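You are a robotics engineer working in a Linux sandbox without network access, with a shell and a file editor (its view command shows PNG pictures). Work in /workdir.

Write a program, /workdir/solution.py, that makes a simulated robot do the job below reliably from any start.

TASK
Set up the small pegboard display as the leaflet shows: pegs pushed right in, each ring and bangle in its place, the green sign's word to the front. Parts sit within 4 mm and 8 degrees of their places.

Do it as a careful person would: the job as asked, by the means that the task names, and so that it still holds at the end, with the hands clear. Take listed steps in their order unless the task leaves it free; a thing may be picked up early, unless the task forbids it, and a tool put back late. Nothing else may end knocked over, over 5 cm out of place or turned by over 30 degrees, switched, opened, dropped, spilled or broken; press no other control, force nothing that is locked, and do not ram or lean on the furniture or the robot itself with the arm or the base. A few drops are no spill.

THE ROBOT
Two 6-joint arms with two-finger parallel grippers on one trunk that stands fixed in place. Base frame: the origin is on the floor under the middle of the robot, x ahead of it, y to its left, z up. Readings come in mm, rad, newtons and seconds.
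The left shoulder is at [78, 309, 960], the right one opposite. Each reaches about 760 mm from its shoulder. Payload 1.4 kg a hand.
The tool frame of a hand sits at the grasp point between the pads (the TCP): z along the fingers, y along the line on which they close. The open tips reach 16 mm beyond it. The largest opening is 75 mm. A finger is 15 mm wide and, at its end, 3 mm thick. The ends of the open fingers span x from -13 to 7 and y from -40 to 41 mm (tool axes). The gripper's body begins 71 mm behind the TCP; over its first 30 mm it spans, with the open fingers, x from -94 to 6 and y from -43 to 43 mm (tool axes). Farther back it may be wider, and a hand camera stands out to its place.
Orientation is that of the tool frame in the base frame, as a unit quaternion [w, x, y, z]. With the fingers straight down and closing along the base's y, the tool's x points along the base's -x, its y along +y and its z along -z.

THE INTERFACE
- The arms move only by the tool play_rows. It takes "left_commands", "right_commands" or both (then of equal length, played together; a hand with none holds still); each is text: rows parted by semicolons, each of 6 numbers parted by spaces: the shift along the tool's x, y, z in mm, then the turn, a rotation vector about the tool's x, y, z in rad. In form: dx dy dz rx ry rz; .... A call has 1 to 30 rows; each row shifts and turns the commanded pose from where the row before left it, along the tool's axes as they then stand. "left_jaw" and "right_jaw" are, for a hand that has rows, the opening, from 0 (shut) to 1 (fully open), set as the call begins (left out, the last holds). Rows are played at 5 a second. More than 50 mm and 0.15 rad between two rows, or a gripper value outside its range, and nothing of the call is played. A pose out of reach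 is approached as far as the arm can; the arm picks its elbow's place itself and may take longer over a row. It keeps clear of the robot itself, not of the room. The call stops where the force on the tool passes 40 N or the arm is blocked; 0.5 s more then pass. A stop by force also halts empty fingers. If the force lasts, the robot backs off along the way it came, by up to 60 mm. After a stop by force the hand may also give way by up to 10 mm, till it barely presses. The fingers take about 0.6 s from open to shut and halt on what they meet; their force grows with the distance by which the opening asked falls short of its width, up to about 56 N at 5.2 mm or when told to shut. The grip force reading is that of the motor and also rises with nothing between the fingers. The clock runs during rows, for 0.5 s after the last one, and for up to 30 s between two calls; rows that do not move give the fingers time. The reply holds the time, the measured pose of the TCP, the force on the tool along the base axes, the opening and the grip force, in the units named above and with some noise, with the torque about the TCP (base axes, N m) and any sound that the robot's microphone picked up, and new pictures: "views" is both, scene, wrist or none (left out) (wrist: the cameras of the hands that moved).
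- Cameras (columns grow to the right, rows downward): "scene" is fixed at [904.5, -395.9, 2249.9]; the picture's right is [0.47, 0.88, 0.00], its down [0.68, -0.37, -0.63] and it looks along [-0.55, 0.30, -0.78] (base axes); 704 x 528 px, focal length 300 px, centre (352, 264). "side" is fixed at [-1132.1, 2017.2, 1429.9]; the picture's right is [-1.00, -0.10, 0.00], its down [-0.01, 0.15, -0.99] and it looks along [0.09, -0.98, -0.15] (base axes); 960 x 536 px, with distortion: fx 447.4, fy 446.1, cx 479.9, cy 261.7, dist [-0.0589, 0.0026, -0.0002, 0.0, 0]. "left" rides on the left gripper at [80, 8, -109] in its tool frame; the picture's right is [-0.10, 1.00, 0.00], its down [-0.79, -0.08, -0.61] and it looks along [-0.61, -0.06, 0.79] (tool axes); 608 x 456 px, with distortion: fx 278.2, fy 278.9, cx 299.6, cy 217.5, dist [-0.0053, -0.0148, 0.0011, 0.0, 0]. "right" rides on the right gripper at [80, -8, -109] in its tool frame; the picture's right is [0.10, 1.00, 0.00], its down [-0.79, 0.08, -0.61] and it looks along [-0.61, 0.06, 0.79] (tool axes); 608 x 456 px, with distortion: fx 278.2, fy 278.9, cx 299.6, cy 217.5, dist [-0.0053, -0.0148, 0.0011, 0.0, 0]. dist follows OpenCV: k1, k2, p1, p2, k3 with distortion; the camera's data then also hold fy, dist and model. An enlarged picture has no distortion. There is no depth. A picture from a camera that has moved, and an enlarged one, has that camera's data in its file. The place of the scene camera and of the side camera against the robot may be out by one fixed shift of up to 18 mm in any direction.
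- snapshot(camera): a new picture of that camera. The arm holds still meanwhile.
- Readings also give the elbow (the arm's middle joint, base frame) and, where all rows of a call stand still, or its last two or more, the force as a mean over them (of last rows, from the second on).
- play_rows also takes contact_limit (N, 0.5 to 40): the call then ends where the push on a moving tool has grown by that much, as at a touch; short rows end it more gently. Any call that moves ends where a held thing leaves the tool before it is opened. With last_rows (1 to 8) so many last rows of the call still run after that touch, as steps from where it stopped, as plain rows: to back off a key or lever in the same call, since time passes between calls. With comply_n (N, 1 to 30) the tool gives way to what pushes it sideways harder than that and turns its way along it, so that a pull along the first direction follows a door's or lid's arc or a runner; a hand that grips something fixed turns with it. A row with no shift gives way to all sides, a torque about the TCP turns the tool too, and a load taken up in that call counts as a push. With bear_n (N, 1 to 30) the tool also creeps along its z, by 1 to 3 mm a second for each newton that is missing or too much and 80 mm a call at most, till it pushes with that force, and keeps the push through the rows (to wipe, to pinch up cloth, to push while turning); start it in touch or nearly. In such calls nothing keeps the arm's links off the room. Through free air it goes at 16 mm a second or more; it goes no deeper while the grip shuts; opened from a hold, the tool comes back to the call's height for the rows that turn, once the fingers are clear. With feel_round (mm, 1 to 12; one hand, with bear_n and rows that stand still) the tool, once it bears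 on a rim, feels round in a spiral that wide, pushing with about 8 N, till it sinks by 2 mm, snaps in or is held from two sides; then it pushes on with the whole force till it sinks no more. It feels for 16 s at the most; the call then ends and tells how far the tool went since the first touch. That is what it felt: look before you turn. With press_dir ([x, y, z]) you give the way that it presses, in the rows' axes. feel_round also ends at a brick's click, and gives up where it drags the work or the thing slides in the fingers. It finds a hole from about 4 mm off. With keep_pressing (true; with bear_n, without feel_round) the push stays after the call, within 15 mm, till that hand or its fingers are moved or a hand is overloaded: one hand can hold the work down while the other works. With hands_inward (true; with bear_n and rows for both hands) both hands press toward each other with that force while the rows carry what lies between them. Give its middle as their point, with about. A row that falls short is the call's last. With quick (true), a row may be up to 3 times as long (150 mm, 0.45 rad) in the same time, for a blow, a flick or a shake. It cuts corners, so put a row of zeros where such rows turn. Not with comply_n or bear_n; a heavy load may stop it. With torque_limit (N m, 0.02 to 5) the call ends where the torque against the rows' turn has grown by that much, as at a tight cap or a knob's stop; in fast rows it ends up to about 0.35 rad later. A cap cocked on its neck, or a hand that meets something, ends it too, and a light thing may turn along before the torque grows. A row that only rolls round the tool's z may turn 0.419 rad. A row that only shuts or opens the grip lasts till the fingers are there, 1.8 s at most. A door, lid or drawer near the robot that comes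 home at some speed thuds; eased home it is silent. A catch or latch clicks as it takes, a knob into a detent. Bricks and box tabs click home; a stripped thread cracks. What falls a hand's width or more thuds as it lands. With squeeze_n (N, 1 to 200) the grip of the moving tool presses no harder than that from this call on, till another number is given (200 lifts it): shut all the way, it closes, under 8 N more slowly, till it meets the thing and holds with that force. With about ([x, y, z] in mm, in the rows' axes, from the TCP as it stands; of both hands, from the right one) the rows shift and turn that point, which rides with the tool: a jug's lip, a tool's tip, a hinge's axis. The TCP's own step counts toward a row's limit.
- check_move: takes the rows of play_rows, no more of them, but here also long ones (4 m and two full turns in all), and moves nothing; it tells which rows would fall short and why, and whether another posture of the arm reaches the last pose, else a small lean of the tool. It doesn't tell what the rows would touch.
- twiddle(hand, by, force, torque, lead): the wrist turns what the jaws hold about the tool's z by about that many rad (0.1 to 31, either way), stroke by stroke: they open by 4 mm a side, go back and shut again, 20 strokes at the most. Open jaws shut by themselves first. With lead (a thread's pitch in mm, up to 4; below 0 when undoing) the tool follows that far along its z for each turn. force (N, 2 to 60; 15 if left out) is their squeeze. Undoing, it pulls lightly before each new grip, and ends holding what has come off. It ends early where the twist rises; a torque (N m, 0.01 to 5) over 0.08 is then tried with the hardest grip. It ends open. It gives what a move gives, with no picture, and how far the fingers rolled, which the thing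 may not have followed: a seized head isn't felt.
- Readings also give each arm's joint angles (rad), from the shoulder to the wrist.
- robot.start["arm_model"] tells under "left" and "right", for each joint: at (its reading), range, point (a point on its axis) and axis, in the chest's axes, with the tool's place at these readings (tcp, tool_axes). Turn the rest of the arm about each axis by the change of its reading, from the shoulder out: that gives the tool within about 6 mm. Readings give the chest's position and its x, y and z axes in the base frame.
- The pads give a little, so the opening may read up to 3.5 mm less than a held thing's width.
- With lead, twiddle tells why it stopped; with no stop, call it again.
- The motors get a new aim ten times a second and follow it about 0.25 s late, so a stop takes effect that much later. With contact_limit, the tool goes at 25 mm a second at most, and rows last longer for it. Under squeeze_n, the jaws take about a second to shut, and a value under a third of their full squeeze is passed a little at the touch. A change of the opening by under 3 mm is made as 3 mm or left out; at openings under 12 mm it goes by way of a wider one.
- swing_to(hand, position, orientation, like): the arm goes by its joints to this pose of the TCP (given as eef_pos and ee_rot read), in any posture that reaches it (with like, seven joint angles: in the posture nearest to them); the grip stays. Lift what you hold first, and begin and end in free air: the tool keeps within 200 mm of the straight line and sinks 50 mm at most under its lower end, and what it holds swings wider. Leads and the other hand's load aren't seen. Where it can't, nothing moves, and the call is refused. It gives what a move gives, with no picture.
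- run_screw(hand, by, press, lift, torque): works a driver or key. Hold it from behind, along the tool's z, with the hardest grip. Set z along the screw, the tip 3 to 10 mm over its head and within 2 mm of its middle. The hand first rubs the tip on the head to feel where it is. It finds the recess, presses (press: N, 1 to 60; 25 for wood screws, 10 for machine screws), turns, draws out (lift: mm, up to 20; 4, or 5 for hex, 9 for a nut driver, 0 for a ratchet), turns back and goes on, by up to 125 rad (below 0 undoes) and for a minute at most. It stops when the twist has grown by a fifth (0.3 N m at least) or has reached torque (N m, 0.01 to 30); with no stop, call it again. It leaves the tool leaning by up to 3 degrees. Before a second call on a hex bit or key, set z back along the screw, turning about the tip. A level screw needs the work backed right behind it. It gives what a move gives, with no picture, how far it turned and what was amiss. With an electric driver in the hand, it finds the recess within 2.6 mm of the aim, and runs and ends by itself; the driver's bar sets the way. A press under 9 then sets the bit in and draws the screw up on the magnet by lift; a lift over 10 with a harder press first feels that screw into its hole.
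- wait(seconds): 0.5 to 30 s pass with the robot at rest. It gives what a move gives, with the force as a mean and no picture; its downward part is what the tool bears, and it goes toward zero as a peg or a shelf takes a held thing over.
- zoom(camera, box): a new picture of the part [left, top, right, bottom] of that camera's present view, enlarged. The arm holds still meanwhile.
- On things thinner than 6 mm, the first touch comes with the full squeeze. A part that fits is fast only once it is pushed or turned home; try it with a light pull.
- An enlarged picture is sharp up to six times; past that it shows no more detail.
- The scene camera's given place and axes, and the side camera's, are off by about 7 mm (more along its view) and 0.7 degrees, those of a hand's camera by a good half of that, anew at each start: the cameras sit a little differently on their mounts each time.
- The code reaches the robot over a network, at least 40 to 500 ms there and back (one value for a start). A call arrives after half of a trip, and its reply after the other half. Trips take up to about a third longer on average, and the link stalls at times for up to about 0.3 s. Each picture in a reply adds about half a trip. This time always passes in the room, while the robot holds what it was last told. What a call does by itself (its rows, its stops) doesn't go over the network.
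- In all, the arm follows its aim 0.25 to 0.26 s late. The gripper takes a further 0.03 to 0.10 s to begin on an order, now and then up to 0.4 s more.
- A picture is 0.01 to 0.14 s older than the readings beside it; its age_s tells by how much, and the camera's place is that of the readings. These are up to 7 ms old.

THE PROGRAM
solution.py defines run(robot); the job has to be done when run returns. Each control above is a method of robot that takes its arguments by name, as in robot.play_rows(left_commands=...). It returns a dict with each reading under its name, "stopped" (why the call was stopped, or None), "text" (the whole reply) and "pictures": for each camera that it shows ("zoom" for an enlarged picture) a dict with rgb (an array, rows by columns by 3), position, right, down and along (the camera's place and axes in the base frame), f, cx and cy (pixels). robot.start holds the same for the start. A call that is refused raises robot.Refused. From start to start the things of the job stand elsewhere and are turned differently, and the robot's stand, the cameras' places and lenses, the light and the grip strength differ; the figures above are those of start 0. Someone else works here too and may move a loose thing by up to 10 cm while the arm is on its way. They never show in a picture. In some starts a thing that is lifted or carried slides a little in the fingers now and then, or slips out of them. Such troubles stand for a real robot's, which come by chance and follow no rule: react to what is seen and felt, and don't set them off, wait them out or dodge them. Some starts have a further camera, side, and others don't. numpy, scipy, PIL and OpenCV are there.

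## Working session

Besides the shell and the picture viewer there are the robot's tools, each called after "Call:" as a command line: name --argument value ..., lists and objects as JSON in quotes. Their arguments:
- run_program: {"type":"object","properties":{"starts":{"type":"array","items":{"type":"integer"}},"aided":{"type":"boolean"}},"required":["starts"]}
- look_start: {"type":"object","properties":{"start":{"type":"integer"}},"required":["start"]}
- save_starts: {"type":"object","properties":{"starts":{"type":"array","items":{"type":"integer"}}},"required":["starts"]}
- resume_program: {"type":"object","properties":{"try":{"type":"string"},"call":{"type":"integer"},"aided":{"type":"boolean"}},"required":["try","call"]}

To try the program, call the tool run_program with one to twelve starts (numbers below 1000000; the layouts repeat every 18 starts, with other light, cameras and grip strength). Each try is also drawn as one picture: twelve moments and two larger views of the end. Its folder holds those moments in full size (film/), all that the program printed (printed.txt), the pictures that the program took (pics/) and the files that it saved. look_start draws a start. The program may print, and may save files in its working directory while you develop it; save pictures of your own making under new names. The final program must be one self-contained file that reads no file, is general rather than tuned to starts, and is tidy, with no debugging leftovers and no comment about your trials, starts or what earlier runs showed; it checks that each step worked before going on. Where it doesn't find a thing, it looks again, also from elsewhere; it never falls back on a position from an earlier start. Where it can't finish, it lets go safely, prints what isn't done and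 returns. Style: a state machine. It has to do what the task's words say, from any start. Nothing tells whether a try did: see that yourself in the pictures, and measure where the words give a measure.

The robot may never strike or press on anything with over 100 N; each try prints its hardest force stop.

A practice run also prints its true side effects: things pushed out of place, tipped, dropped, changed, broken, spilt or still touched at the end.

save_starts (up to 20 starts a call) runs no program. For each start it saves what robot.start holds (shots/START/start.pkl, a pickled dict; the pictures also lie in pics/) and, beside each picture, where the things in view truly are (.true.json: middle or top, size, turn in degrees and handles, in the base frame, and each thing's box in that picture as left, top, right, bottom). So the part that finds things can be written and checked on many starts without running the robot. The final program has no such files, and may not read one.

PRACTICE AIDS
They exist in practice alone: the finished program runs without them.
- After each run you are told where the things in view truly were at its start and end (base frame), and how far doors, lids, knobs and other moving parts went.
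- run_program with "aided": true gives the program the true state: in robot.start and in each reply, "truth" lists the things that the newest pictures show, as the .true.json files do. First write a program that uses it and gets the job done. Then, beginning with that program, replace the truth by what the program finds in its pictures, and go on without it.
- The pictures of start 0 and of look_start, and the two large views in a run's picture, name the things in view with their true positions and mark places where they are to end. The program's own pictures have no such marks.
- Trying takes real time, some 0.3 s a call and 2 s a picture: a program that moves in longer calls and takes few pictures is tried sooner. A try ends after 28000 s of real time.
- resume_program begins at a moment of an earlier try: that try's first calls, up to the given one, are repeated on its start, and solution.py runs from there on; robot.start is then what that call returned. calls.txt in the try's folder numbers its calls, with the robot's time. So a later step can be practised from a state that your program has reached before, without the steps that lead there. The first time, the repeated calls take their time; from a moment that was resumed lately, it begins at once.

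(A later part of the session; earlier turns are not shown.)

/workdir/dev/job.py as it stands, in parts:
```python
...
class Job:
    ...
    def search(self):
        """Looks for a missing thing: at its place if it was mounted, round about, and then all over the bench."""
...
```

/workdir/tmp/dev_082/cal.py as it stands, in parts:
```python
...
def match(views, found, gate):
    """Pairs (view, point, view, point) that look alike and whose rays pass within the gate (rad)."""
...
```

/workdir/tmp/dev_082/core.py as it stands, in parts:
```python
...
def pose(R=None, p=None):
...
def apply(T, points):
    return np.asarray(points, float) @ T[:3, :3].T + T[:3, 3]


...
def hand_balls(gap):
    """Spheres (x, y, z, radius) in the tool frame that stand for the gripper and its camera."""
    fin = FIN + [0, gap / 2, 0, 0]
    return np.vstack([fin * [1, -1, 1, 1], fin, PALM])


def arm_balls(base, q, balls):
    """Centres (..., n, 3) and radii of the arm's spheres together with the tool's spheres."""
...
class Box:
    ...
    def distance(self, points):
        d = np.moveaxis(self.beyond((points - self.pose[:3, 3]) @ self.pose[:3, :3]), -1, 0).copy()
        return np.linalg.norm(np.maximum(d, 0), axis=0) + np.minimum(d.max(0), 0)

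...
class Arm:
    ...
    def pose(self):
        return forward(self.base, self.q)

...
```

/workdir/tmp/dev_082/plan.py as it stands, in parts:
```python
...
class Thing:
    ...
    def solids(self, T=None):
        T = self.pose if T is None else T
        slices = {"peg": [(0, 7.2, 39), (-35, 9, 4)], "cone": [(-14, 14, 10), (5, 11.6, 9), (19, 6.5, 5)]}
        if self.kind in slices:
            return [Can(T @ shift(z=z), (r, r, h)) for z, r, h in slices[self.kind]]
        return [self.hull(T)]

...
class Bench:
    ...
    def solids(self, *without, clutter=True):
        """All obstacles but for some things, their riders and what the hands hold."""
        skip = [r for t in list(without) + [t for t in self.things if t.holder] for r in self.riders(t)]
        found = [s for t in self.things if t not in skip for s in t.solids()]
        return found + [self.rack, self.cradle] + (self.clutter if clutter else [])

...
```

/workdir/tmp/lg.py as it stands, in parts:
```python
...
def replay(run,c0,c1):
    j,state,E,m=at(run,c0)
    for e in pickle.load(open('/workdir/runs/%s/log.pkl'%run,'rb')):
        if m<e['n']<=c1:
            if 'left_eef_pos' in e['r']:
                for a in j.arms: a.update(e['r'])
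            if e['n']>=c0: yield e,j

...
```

```bash
cd /workdir/runs/082_start220; grep -n "CHECK\|misfit\|TROUBLE\|INSPECT\|inspect\|TIDY\|PICK\|by " log.txt | sed -n '/cone/,$p' | cut -d: -f2- | cut -c1-220 | tail -n 75
```

```text
[704] PICK cone 1565s
[721]   by left 2
[746] CHECK cone 1626s
[749]   misfit 1.0 mm 0.0 deg [1. 0. 0.]
[749] PICK cone 1633s
[762]   by right 7
[790] PICK cone 1702s
[807]   by left 2
[836] CHECK cone 1753s
[839]   misfit 1.0 mm 0.0 deg [ 1. -0.  0.]
[839] PICK ring 1761s
[851]   by right 0
[886] CHECK ring 1831s
[893]   misfit 0.4 mm 4.4 deg [ 0.    0.28 -0.24]
[893] PICK ring 1849s
[906]   by right 8
[929] PICK ring 1903s
[955]   by left 2
[977]   TROUBLE the ring does not come down to its place ['place', 'lower']
[1028] CHECK ring 2019s
[1033]   misfit 0.3 mm 0.8 deg [ 0.12  0.04 -0.22]
[1033] INSPECT orange 2029s
[1084]   inspect board 0.9/0 peg 1.9/3 peg 1.8/4 peg 2.7/2 peg 0.9/2 peg 1.2/3 peg 2.4/2 shelf 3.7/3 cone 2.7/6 cone 2.5/1 ring 0.4/3 ring 0.2/1
[1084] CHECK shelf 2071s
[1088]   misfit 2.5 mm 3.7 deg [ 0.2  -0.05 -2.49]
[1088] PICK orange 2079s
[1102]   by right 7
[1124] CHECK orange 2116s
[1126]   misfit 1.7 mm 3.4 deg [ 0.56 -1.37 -0.77]
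[1126] PICK teal 2118s
[1139]   by right 9
[1156] CHECK teal 2149s
[1158]   misfit 1.9 mm 2.0 deg [ 0.13  1.85 -0.44]
[1158] PICK pink 2150s
[1170]   by right 9
[1187] CHECK pink 2182s
[1189]   misfit 0.5 mm 2.1 deg [ 0.21  0.06 -0.49]
[1189] PICK purple 2184s
[1201]   by right 10
[1219] CHECK purple 2219s
[1221]   misfit 1.6 mm 2.3 deg [-0.08 -1.53 -0.54]
[1221] PICK sign 2220s
[1234]   by left 3
[1272] CHECK sign 2294s
[1274]   misfit 0.3 mm 0.2 deg [0.15 0.1  0.25]
[1274] INSPECT  2295s
[1346]   inspect board 1.1/1 peg 2.2/4 peg 2.5/3 peg 1.1/2 peg 1.5/3 peg 2.0/3 peg 1.9/3 shelf 2.2/3 cone 2.5/5 cone 2.5/2 ring 0.4/2 ring 0.1/1 orange 2.1/4 teal 3.0/2 pink 1.4/2 purple 0.8/3 sign 0.8/1
[1346] TIDY  2351s
[1358] CHECK peg 2367s
[1360]   misfit 1.9 mm 1.7 deg [-1.71 -0.4  -0.74]
[1360] TIDY  2369s
[1373] TIDY  2382s
[1386] INSPECT  2395s
[1457]   inspect board 1.0/1 peg 1.9/4 peg 1.5/3 peg 1.4/2 peg 1.5/3 peg 1.2/3 peg 1.7/3 shelf 2.6/3 cone 3.2/8 cone 2.4/1 ring 0.2/1 ring 0.1/1 orange 2.8/3 teal 3.0/2 pink 1.4/2 purple 2.4/3 sign 1.5/1
```

View /workdir/runs/082_start220/film.png

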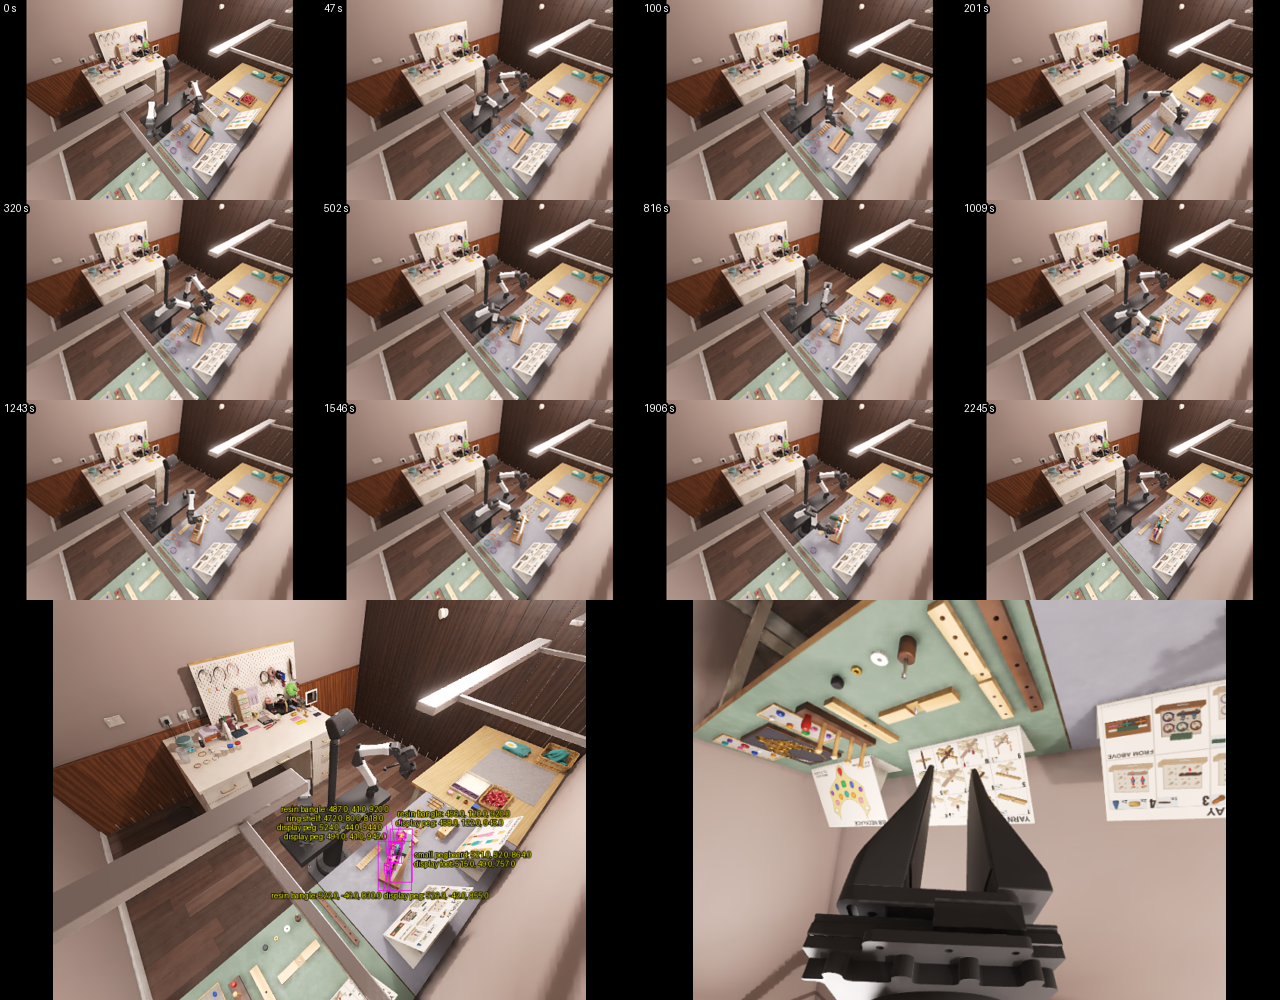

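```bash
cd /workdir/runs/082_start220; awk -F'[][]' '$2>=955 && $2<=1084' log.txt | cut -c1-200 | grep -v "sight peg"
```

```text
[955]   by left 2
[955] CARRY ring 1928s
[957]   sight ring held  sup 0.88/0.95 n 111 d [ 0.2  0.6 -0.1] [0.4 0.1 0.2] 
[957] PLACE ring 1930s
[960]   sight board   sup 1.00/0.94 n 63 d [ 0.4 -0.9 -0.1] [0.  0.  0.1] 
[960]   sight shelf   sup 0.83/0.92 n 133 d [-0.2 -0.7 -0.1] [-0.  0.  0.] 
[960]   sight cone   sup 0.87/0.81 n 31 d [-1.2 -0.7 -0. ] [-0.1  0.4  0. ] 
[960]   sight ring held  sup 0.92/0.96 n 109 d [ 0.6  0.1 -0.8] [-0.5  0.8 -0.3] 
[963]   sight board   sup 0.98/0.92 n 61 d [-0.2 -0.3  0.1] [-0.1  0.2 -0.1] 
[963]   sight shelf   sup 0.70/0.93 n 100 d [ 0.3  0.5 -0.3] [-0.4  0.7  0.3] 
[963]   sight ring held  sup 0.60/0.86 n 57 d [-0.2 -0.   0.4] [ 0.  -1.2  0. ] 
[969]   settle 2.54 in 5
[973]   settle 7.60 in 4
[977]   settle 8.87 in 4
[977]   TROUBLE the ring does not come down to its place ['place', 'lower']
[977] RECOVER ring 1956s
[979]   settle 1.22 in 0
[980] CARRY ring 1963s
[982]   sight ring held  sup 0.83/0.99 n 111 d [-0.6 -0.   0.8] [ 0.6 -0.8  0.4] 
[982] PLACE ring 1965s
[985]   sight board  FAILED sup 0.13/0.14 n 84 d [-4.9 -3.7 -0.5] [ 0.9 -2.1  0.1] 
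[985]   sight board   sup 0.82/0.83 n 82 d [-9.5  2.9 -0.3] [ 0.1 -0.2 -1.1] 
[985]   sight shelf   sup 0.74/0.91 n 110 d [-0.8 -0.8  0.4] [ 0.2 -0.2  0.1] 
[985]   sight cone   sup 0.91/0.78 n 32 d [-1.2 -1.2  0.3] [-0.5  0.  -0. ] 
[985]   sight ring held  sup 0.91/0.97 n 110 d [ 0.6  0.1 -0.7] [-0.2  0.8 -0.1] 
[988]   sight board   sup 0.97/0.97 n 67 d [ 0.2  0.7 -0. ] [-0.1  0.1  0.2] 
[988]   sight shelf   sup 0.60/0.85 n 108 d [ 0.3  0.1 -0.2] [-0.1  0.1  0.1] 
[988]   sight ring held  sup 0.56/0.83 n 48 d [ 0.2  0.  -0.2] [ 0.3 -0.8  0.1] 
[990]   settle 1.24 in 2
[992]   sight board   sup 0.98/0.98 n 65 d [ 0.   0.3 -0. ] [-0. -0.  0.] 
[992]   sight shelf   sup 0.70/0.84 n 106 d [-0.1  0.2  0. ] [-0.1  0.3  0.2] 
[992]   sight ring held  sup 0.62/0.87 n 60 d [ 0.2  0.1 -0.2] [ 0.3 -0.5  0.2] 
[1003]   settle 1.16 in 10
[1013]   settle 1.59 in 10
[1023]   settle 1.14 in 10
[1028] CHECK ring 2019s
[1033]   sight board   sup 0.98/0.99 n 122 d [0.6 1.2 0.6] [-0.  -0.3 -0.1] 
[1033]   sight shelf   sup 0.95/0.90 n 196 d [-0.5 -0.1 -0.1] [ 0.7 -1.4  0.3] 
[1033]   sight cone   sup 0.93/0.93 n 163 d [0.1 1.8 0.3] [-0.1  1.6  0. ] 
[1033]   sight ring   sup 0.91/0.98 n 102 d [ 0.1  0.1 -0.2] [-0.4  0.8  0. ] 
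[1033]   misfit 0.3 mm 0.8 deg [ 0.12  0.04 -0.22]
[1033] CHOOSE ring 2029s
[1033] INSPECT orange 2029s
[1037]   sight board   sup 0.86/0.86 n 317 d [-0.9 -1.6 -0.9] [-0.1  0.2 -0.3] 
[1040]   sight board   sup 0.93/0.93 n 455 d [0.6 3.1 0.5] [ 0.2 -0.   0.8] 
[1068]   sight shelf   sup 0.85/0.83 n 348 d [ 1.7  0.8 -0.3] [-0.   0.5 -0.1] 
[1072]   sight cone   sup 0.75/0.75 n 344 d [-0.4  0.5  2.5] [-0.2 -6.1 -0.2] 
[1076]   sight ring   sup 0.89/0.94 n 209 d [-0.3 -0.5  0.2] [ 1.1 -1.5 -0. ] 
[1080]   sight cone   sup 0.80/0.80 n 341 d [-0.3  2.   0.5] [0.1 0.9 0. ] 
[1084]   sight ring   sup 0.80/0.82 n 210 d [-0.2 -0.   0.4] [ 1.6 -0.2 -0. ] 
[1084]   inspect board 0.9/0 peg 1.9/3 peg 1.8/4 peg 2.7/2 peg 0.9/2 peg 1.2/3 peg 2.4/2 shelf 3.7/3 cone 2.7/6 cone 2.5/1 ring 0.4/3 ring 0.2/1
[1084] CHOOSE  2071s
[1084] CHECK shelf 2071s
```

```bash
cd /workdir/tmp; cat t172.py; cat lg.py; cd /workdir/runs/082_start220; awk -F'[][]' '$2>=721 && $2<=749 || $2>=851 && $2<=893' log.txt | cut -c1-200 | grep -v "sight peg"
```

```text
from lg import *
np.set_printoptions(precision=2,suppress=True,linewidth=220)
run=sys.argv[1]; c0,c1=int(sys.argv[2]),int(sys.argv[3])
for e,j in replay(run,c0,c1):
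    kw=e['kw']; side='left' if 'left_commands' in kw or kw.get('hand')=='left' else 'right' if 'right_commands' in kw or kw.get('hand')=='right' else None
    if side is None: print(e['n'],e['name']); continue
    a=next(x for x in j.arms if x.name==side); r=e['r']
    rows=kw.get(side+'_commands','').count(';')+1
    x=[l for l in r['text'].split('\n') if l.strip() and not l.startswith(('clock','left_','right_','chest','head','truth')) and 'stops so far' not in l]
    print(e['n'],e['name'][:5],side[0],rows,a.pose[:3,3].round(1),a.read,'F',np.array(r[side+'_force']),'room %.2f'%a.room(a.q),' '.join(x)[:150])
"offline access to a run: job state at a mark and arm poses at calls"
import sys; sys.path.insert(0,'/workdir/dev')
from dbg import *
import os
def at(run,call):
    f='/workdir/runs/'+run
    m=max(int(x[:-4]) for x in os.listdir(f+'/marks') if int(x[:-4])<=call)
    j,state,E,start=unmark(f,m); return j,state,E,m
def replay(run,c0,c1):
    j,state,E,m=at(run,c0)
    for e in pickle.load(open('/workdir/runs/%s/log.pkl'%run,'rb')):
        if m<e['n']<=c1:
            if 'left_eef_pos' in e['r']:
                for a in j.arms: a.update(e['r'])
            if e['n']>=c0: yield e,j

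def sighting(path):
    d=pickle.load(open(path,'rb')); v=d['view']; v.rgb=cv2.imdecode(v.rgb,1); v.open=v.free(); return d
def views_of(run):
    f='/workdir/runs/'+run; log=pickle.load(open(f+'/log.pkl','rb')); pics=sorted(glob.glob(f+'/pics/*.json'),key=lambda p:int(os.path.basename(p).split('_')[0]))
    shots=[e for e in log if e['name'] in('zoom','snapshot')]; out={}
    for e,p in zip(shots,pics[-len(shots):]):
        for e2,j in replay(run,e['n']-1,e['n']): pass
        d=json.load(open(p)); d['rgb']=cv2.imread(p[:-4]+'png')[...,::-1]
        out[e['n']]=View(next(a for a in j.arms if a.name==e['kw']['camera']),d),j
    return out
[721]   by left 2
[721] CARRY cone 1592s
[723]   sight cone held  sup 0.64/0.64 n 28 d [-0.2  0.7 -0.6] [-0.2  0.3 -0.2] 
[723] PLACE cone 1596s
[726]   sight board   sup 1.00/1.00 n 64 d [ 0.2 -1.4 -0.2] [ 0.2 -0.1 -0.1] 
[726]   sight shelf   sup 0.99/0.95 n 167 d [-1.   0.1  0.1] [0.1 0.1 0.4] 
[726]   sight cone held  sup 0.59/0.59 n 27 d [-0.3  0.2  5.7] [-0. -0. -0.] 
[729]   sight board   sup 0.92/0.99 n 79 d [ 0.2 -0.1 -0.1] [-0.   0.1  0.1] 
[729]   sight shelf   sup 0.96/0.98 n 111 d [ 0.  -0.4 -0.6] [ 0.  -0.1 -0.1] 
[729]   sight cone held  sup 0.77/0.77 n 26 d [ 0.8 -0.   0.6] [  0.1 -15.    0.1] 
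[735]   settle 0.60 in 5
[737]   settle 0.69 in 2
[740]   settle 0.97 in 3
[746] CHECK cone 1626s
[749]   sight board   sup 0.91/0.96 n 127 d [-0.4  0.7  0.3] [-0.3  0.3  0. ] 
[749]   sight shelf   sup 0.97/0.97 n 226 d [0.8 0.6 0.1] [ 0.1 -0.6 -0.4] 
[749]   sight cone   sup 0.96/0.96 n 84 d [1.2 0.7 0.7] [ 3.4 -2.3  0.1] 
[749]   misfit 1.0 mm 0.0 deg [1. 0. 0.]
[749] CHOOSE cone 1633s
[749] PICK cone 1633s
[851]   by right 0
[851] CARRY ring 1777s
[853]   sight ring held  sup 0.89/0.86 n 117 d [ 3.9  0.4 -3.2] [ 0.1  0.  -0. ] 
[853] PLACE ring 1779s
[856]   sight board   sup 0.98/0.99 n 81 d [ 0.3 -1.3  0.1] [-0.  -0.  -0.2] 
[856]   sight shelf   sup 0.89/0.92 n 139 d [-0.8  0.   0.2] [ 0.4 -0.5  0.2] 
[856]   sight cone   sup 0.79/0.59 n 29 d [1.1 0.9 0.1] [ 0.1 -0.2 -0. ] 
[856]   sight ring held  sup 0.82/0.87 n 115 d [ 0.9 -0.1 -1.3] [ 0.9 -0.   0.7] 
[859]   sight board   sup 1.00/1.00 n 67 d [-0.8  1.   0.1] [-0.  -0.   0.1] 
[859]   sight shelf   sup 0.95/1.00 n 101 d [-0.2 -0.4 -0.3] [-0.7  1.1 -0. ] 
[859]   sight ring held FAILED sup 0.76/0.76 n 17 d [-0.1  0.3  0. ] [-0.  -0.2 -0. ] 
[865]   settle 0.50 in 5
[871]   settle 2.36 in 6
[881]   settle 1.11 in 10
[886] CHECK ring 1831s
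[890]   sight board   sup 0.96/0.96 n 93 d [ 1.7 -0.8  0.7] [ 0.  -0.1  0. ] 
[890]   sight shelf   sup 0.96/0.95 n 214 d [ 1.6 -0.   0.1] [ 0.2 -0.5  0. ] 
[890]   sight cone   sup 0.73/0.73 n 182 d [-0.3  0.7  2.4] [ 2.6 -6.9 -0. ] 
[890]   sight ring   sup 0.90/0.93 n 104 d [ 0.2 -0.   0.1] [-4.   4.6 -0. ] 
[893]   sight board   sup 0.98/0.92 n 64 d [-1.4  1.2 -0.7] [ 0.2  0.  -0. ] 
[893]   sight shelf   sup 0.94/0.87 n 108 d [-0.5  0.8 -0. ] [-0.   0.1  0.1] 
[893]   sight cone   sup 0.73/0.73 n 180 d [ 0.6 -0.1 -0.2] [-3.   0.9  0. ] 
[893]   sight ring   sup 0.93/0.96 n 103 d [-0.2  0.3 -0.3] [ 2.  -0.6 -0. ] 
[893]   misfit 0.4 mm 4.4 deg [ 0.    0.28 -0.24]
[893] CHOOSE ring 1845s
[893] PICK ring 1849s
```

```bash
cd /workdir/tmp; cat > c6.py <<'EOF'
import re,glob,numpy as np
rows=[]
for f in sorted(glob.glob('/workdir/runs/08[0-2]_*/log.txt')+glob.glob('/workdir/runs/07[5-9]_*/log.txt')):
    st=None;first=False
    for l in open(f):
        m=re.match(r'\[(\d+)\] ([A-Z_]+) (\w*)',l)
        if m: st=(m[2],m[3]); first=True; continue
        if st and st[0]=='CHECK' and st[1] in('cone','ring') and 'sight cone' in l and first:
            m=re.search(r'sup (\S+)/(\S+) n (\d+) d \[(.*?)\] \[(.*?)\]',l); d=np.array(m[4].split(),float); w=np.array(m[5].split(),float)
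            rows.append((st[1],f.split('/')[3],l.split(']')[0][1:],float(m[1]),int(m[3]),d[2],np.hypot(*w[:2]))); first=False
for k in('cone','ring'):
    r=[x for x in rows if x[0]==k]; a=np.array([x[5:] for x in r]); print(k,len(r),'dz pct',np.percentile(a[:,0],[5,25,50,75,90,95]).round(1),'tilt',np.percentile(a[:,1],[25,50,75,90,95]).round(1))
    for x in r:
        if x[6]>3 or x[5]>1.3: print('  ',x[1:6],round(x[6],1))
EOF
python c6.py; grep -h "inspect" ../runs/08[0-2]_*/log.txt ../runs/07[5-9]_*/log.txt | grep -o "cone [0-9.]*/[0-9]*" | awk -F/ '{print $2}' | sort -n | uniq -c
```

```text
cone 79 dz pct [-0.1  0.2  0.4  0.6  0.8  0.8] tilt [0.8 1.3 1.7 2.2 2.7]
   ('077_start148', '749', 0.98, 89, np.float64(0.8)) 5.4
   ('080_start174', '914', 1.0, 105, np.float64(3.2)) 10.4
   ('082_start220', '749', 0.96, 84, np.float64(0.7)) 4.1
ring 83 dz pct [-0.8 -0.4 -0.2 -0.   0.1  0.2] tilt [0.3 0.9 1.7 2.3 2.8]
   ('079_start153', '992', 0.8, 175, np.float64(1.5)) 4.3
   ('082_start212', '1034', 0.88, 163, np.float64(-0.3)) 3.5
   ('082_start220', '890', 0.73, 182, np.float64(2.4)) 7.4
     40 0
    183 1
     22 2
      1 5
      1 6
      1 8
```

```bash
cd /workdir/tmp; export OMP_NUM_THREADS=1 OPENBLAS_NUM_THREADS=1; cat > t220.py <<'EOF'
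from lg import *
np.set_printoptions(precision=1,suppress=True,linewidth=220)
run=sys.argv[1]; c0,c1=int(sys.argv[2]),int(sys.argv[3])
for e,j in replay(run,c0,c1):
    kw=e['kw']; side='left' if 'left_commands' in kw or kw.get('hand')=='left' else 'right' if 'right_commands' in kw or kw.get('hand')=='right' else None
    if side is None: continue
    a=next(x for x in j.arms if x.name==side); r=e['r']; b=j.bench; B=b.board.pose
    th=j.step.thing
    names=[];sol=[]
    for t in b.things:
        if t.holder: continue
        for s in t.solids(): names.append(t.kind); sol.append(s)
    c,rad=arm_balls(a.base,a.q,hand_balls(a.gap)); D=np.array([s.distance(c)-rad for s in sol]); o=[]
    for k in np.argsort(D.min(1))[:3]:
        n=D[k].argmin(); o.append('%s%s %.1f ball%s'%(names[k],apply(inv(B),sol[k].pose[:3,3])[1:].round(),D[k,n],apply(inv(a.pose),c[n]).round()))
    print(e['n'],kw.get(side+'_commands','').count(';')+1,apply(inv(B),(a.pose@th.local)[:3,3] if th.holder else a.pose[:3,3]),'F',np.array(r[side+'_force']),'q2 %.2f'%a.q[2],'; '.join(o))
EOF
python t220.py 082_start220 958 980; python t220.py 082_start220 988 1026 | awk 'NR%4==1'
```

```text
958 12 [-67.2  29.9  17.1] F [ 2.2 -4.9 -0.3] q2 1.42 peg[ 1. 80.] 13.7 ball[ -3.  16. -37.]; peg[ 0. 81.] 14.4 ball[ -3.  16. -37.]; cone[10.  1.] 24.4 ball[ 2. 12. 12.]
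959 3 [-67.5  29.9  16.2] F [-1.4 -1.7 -0.6] q2 1.42 peg[ 1. 80.] 14.3 ball[ -3.  16. -37.]; peg[ 0. 81.] 15.1 ball[ -3.  16. -37.]; cone[10.  1.] 23.9 ball[ 2. 12. 12.]
961 7 [-33.9   7.9  16.4] F [-3.6  3.6 -0.2] q2 1.21 peg[ 1. 80.] -1.3 ball[ -5.  18. -55.]; peg[ 0. 81.] 0.5 ball[ -5.  18. -55.]; cone[10.  1.] 12.3 ball[ -3. -12.  12.]
962 3 [-33.4   7.3  17.9] F [-1.4  1.2 -1.1] q2 1.20 peg[ 1. 80.] -0.9 ball[ -5.  18. -55.]; peg[ 0. 81.] 0.6 ball[ -5. -18. -55.]; board[0. 0.] 12.8 ball[ 2. 12. 12.]
964 2 [-33.3   8.2  15. ] F [-4.5  5.9  1.1] q2 1.20 peg[ 1. 80.] -1.1 ball[ -5.  18. -55.]; peg[ 0. 81.] 0.7 ball[ -5.  18. -55.]; cone[10.  1.] 11.1 ball[ -3. -12.  12.]
965 2 [-33.2   7.9  13.9] F [-3.1  3.2  1.2] q2 1.19 peg[ 1. 80.] -0.7 ball[ -5. -18. -55.]; peg[ 0. 81.] 0.8 ball[ -5. -18. -55.]; cone[10.  1.] 10.0 ball[ -3. -12.  12.]
966 2 [-34.1   8.5  13.9] F [-2.8  4.1  0.9] q2 1.19 peg[ 1. 80.] -1.0 ball[ -5.  18. -55.]; peg[ 0. 81.] 0.8 ball[ -5.  18. -55.]; cone[10.  1.] 10.2 ball[ -3. -12.  12.]
967 2 [-33.8   7.8  14. ] F [-5.4  5.2  0.8] q2 1.19 peg[ 1. 80.] -0.5 ball[ -5. -18. -55.]; peg[ 0. 81.] 0.9 ball[ -5. -18. -55.]; cone[10.  1.] 10.1 ball[ -3. -12.  12.]
968 2 [-34.1   7.5  14. ] F [-1.5  0.5  2.8] q2 1.19 peg[ 1. 80.] -0.5 ball[ -5. -18. -55.]; peg[ 0. 81.] 0.9 ball[ -5. -18. -55.]; cone[10.  1.] 10.0 ball[ -3. -12.  12.]
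969 2 [-33.7   7.9  14. ] F [-1.5 -0.1  2.4] q2 1.19 peg[ 1. 80.] -0.5 ball[ -5.  18. -55.]; peg[ 0. 81.] 1.0 ball[ -5. -18. -55.]; cone[10.  1.] 10.1 ball[ -3. -12.  12.]
970 3 [-32.9   4.9  12.4] F [-1.5  1.3  3.5] q2 1.19 peg[ 1. 80.] -2.0 ball[ -5. -18. -55.]; peg[ 0. 81.] -0.6 ball[ -5. -18. -55.]; cone[10.  1.] 7.9 ball[ -3. -12.  12.]
971 3 [-31.8   5.7  11.7] F [-4.8  4.5  4.3] q2 1.19 peg[ 1. 80.] -1.6 ball[ -5. -18. -55.]; peg[ 0. 81.] -0.2 ball[ -5. -18. -55.]; cone[10.  1.] 7.3 ball[ -3. -12.  12.]
972 3 [-32.1   5.7  11.2] F [-3.1  1.6  5.5] q2 1.19 peg[ 1. 80.] -1.1 ball[ -5. -18. -55.]; peg[ 0. 81.] 0.3 ball[ -5. -18. -55.]; cone[10.  1.] 6.9 ball[ -3. -12.  12.]
973 3 [-31.6   6.   11. ] F [-4.1  3.4  4.8] q2 1.19 peg[ 1. 80.] -0.9 ball[ -5. -18. -55.]; peg[ 0. 81.] 0.6 ball[ -5. -18. -55.]; cone[10.  1.] 6.7 ball[ -3. -12.  12.]
974 3 [-31.2   6.   11.5] F [-5.2  6.2  3.9] q2 1.18 peg[ 1. 80.] -1.2 ball[ -5. -18. -55.]; peg[ 0. 81.] 0.2 ball[ -5. -18. -55.]; cone[10.  1.] 7.3 ball[ -3. -12.  12.]
975 3 [-31.5   5.7  11.5] F [-4.5  4.8  5.9] q2 1.18 peg[ 1. 80.] -0.9 ball[ -5. -18. -55.]; peg[ 0. 81.] 0.4 ball[ -5. -18. -55.]; cone[10.  1.] 7.2 ball[ -3. -12.  12.]
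976 3 [-30.5   5.9  11.7] F [-1.  -1.7  7. ] q2 1.18 peg[ 1. 80.] -1.3 ball[ -5. -18. -55.]; peg[ 0. 81.] 0.1 ball[ -5. -18. -55.]; cone[10.  1.] 7.4 ball[ -3. -12.  12.]
977 3 [-29.5   6.6  11.5] F [-1.8  0.9  6.7] q2 1.18 peg[ 1. 80.] -0.9 ball[ -5. -18. -55.]; peg[ 0. 81.] 0.6 ball[ -5. -18. -55.]; cone[10.  1.] 7.4 ball[ -3. -12.  12.]
978 9 [-27.6   6.6  16. ] F [-0.1 -1.2  1. ] q2 1.17 peg[ 1. 80.] -3.3 ball[ -5. -18. -55.]; peg[ 0. 81.] -1.9 ball[ -5. -18. -55.]; board[0. 0.] 7.4 ball[ 2. 12. 12.]
979 2 [-33.4   8.   15.1] F [-0.1 -1.7  0.6] q2 1.19 peg[ 1. 80.] -0.8 ball[ -5.  18. -55.]; peg[ 0. 81.] 0.7 ball[ -5. -18. -55.]; cone[10.  1.] 11.2 ball[ -3. -12.  12.]
980 7 [-62.4  24.3  15.1] F [ 3.3 -3.1 -0.9] q2 1.41 peg[ 1. 80.] 8.5 ball[ -3.  16. -37.]; peg[ 0. 81.] 9.4 ball[ -3.  16. -37.]; cone[10.  1.] 18.8 ball[ 2. 12. 12.]
989 2 [-42.9  15.7  17. ] F [-2.2  3.3  0.1] q2 1.29 peg[ 1. 80.] -4.0 ball[ -5.  18. -55.]; peg[ 0. 81.] -3.5 ball[ -5.  18. -55.]; cone[10.  1.] 13.5 ball[-3. 12. 12.]
994 2 [-42.   17.8  12.6] F [-2.4  2.9  1. ] q2 1.29 peg[ 1. 80.] -5.4 ball[ -5.  18. -55.]; peg[ 0. 81.] -4.6 ball[ -5.  18. -55.]; cone[10.  1.] 9.0 ball[-3. 12. 12.]
998 2 [-41.3  17.1  12.5] F [-2.3  2.8  2.8] q2 1.29 peg[ 1. 80.] -5.1 ball[ -5.  18. -55.]; peg[ 0. 81.] -4.1 ball[ -5.  18. -55.]; cone[10.  1.] 8.8 ball[-3. 12. 12.]
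1002 2 [-40.8  17.3  11.3] F [-1.   0.2  4.9] q2 1.27 peg[ 1. 80.] -4.8 ball[ -5.  18. -55.]; peg[ 0. 81.] -3.5 ball[ -5.  18. -55.]; cone[10.  1.] 7.6 ball[-3. 12. 12.]
1006 2 [-42.2  18.6  -8.4] F [ 3.8 -6.2 -0.8] q2 1.26 cone[10.  1.] -8.4 ball[ 2. 12. 12.]; cone[ 10. -13.] -2.4 ball[-3. 12. 12.]; peg[ 1. 80.] 7.7 ball[  2.  19. -75.]
1010 2 [-41.5  17.7  -2.1] F [ 1.7 -1.6 -1.8] q2 1.27 cone[10.  1.] -5.9 ball[-3. 12. 12.]; cone[ 10. -13.] 4.1 ball[-3. 12. 12.]; peg[ 1. 80.] 5.6 ball[ -5.  18. -55.]
1014 2 [-42.2  17.2  -5.3] F [-5.1  5.8  1.2] q2 1.27 cone[10.  1.] -6.4 ball[ 2. 12. 12.]; cone[ 10. -13.] 0.9 ball[-3. 12. 12.]; peg[ 1. 80.] 5.9 ball[  2.  19. -75.]
1018 2 [-41.9  16.7  -8. ] F [-1.9  0.5 -0.4] q2 1.27 cone[10.  1.] -7.9 ball[ 2. 12. 12.]; cone[ 10. -13.] -1.8 ball[-3. 12. 12.]; peg[ 1. 80.] 5.9 ball[  2.  19. -75.]
1022 2 [-42.4  18.5  -9. ] F [-0.2  0.9 -0.8] q2 1.28 cone[10.  1.] -7.8 ball[ 2. 12. 12.]; cone[ 10. -13.] -2.9 ball[-3. 12. 12.]; peg[ 1. 80.] 6.2 ball[  2.  18. -75.]
1026 6 [-43.2  18.   -9.5] F [ 2.3 -2.6  0.7] q2 1.29 cone[ 10. -13.] -3.4 ball[-3. 18. 12.]; cone[10.  1.] -3.3 ball[ 2. 18. 12.]; peg[ 1. 80.] 7.5 ball[  2.  18. -75.]
```

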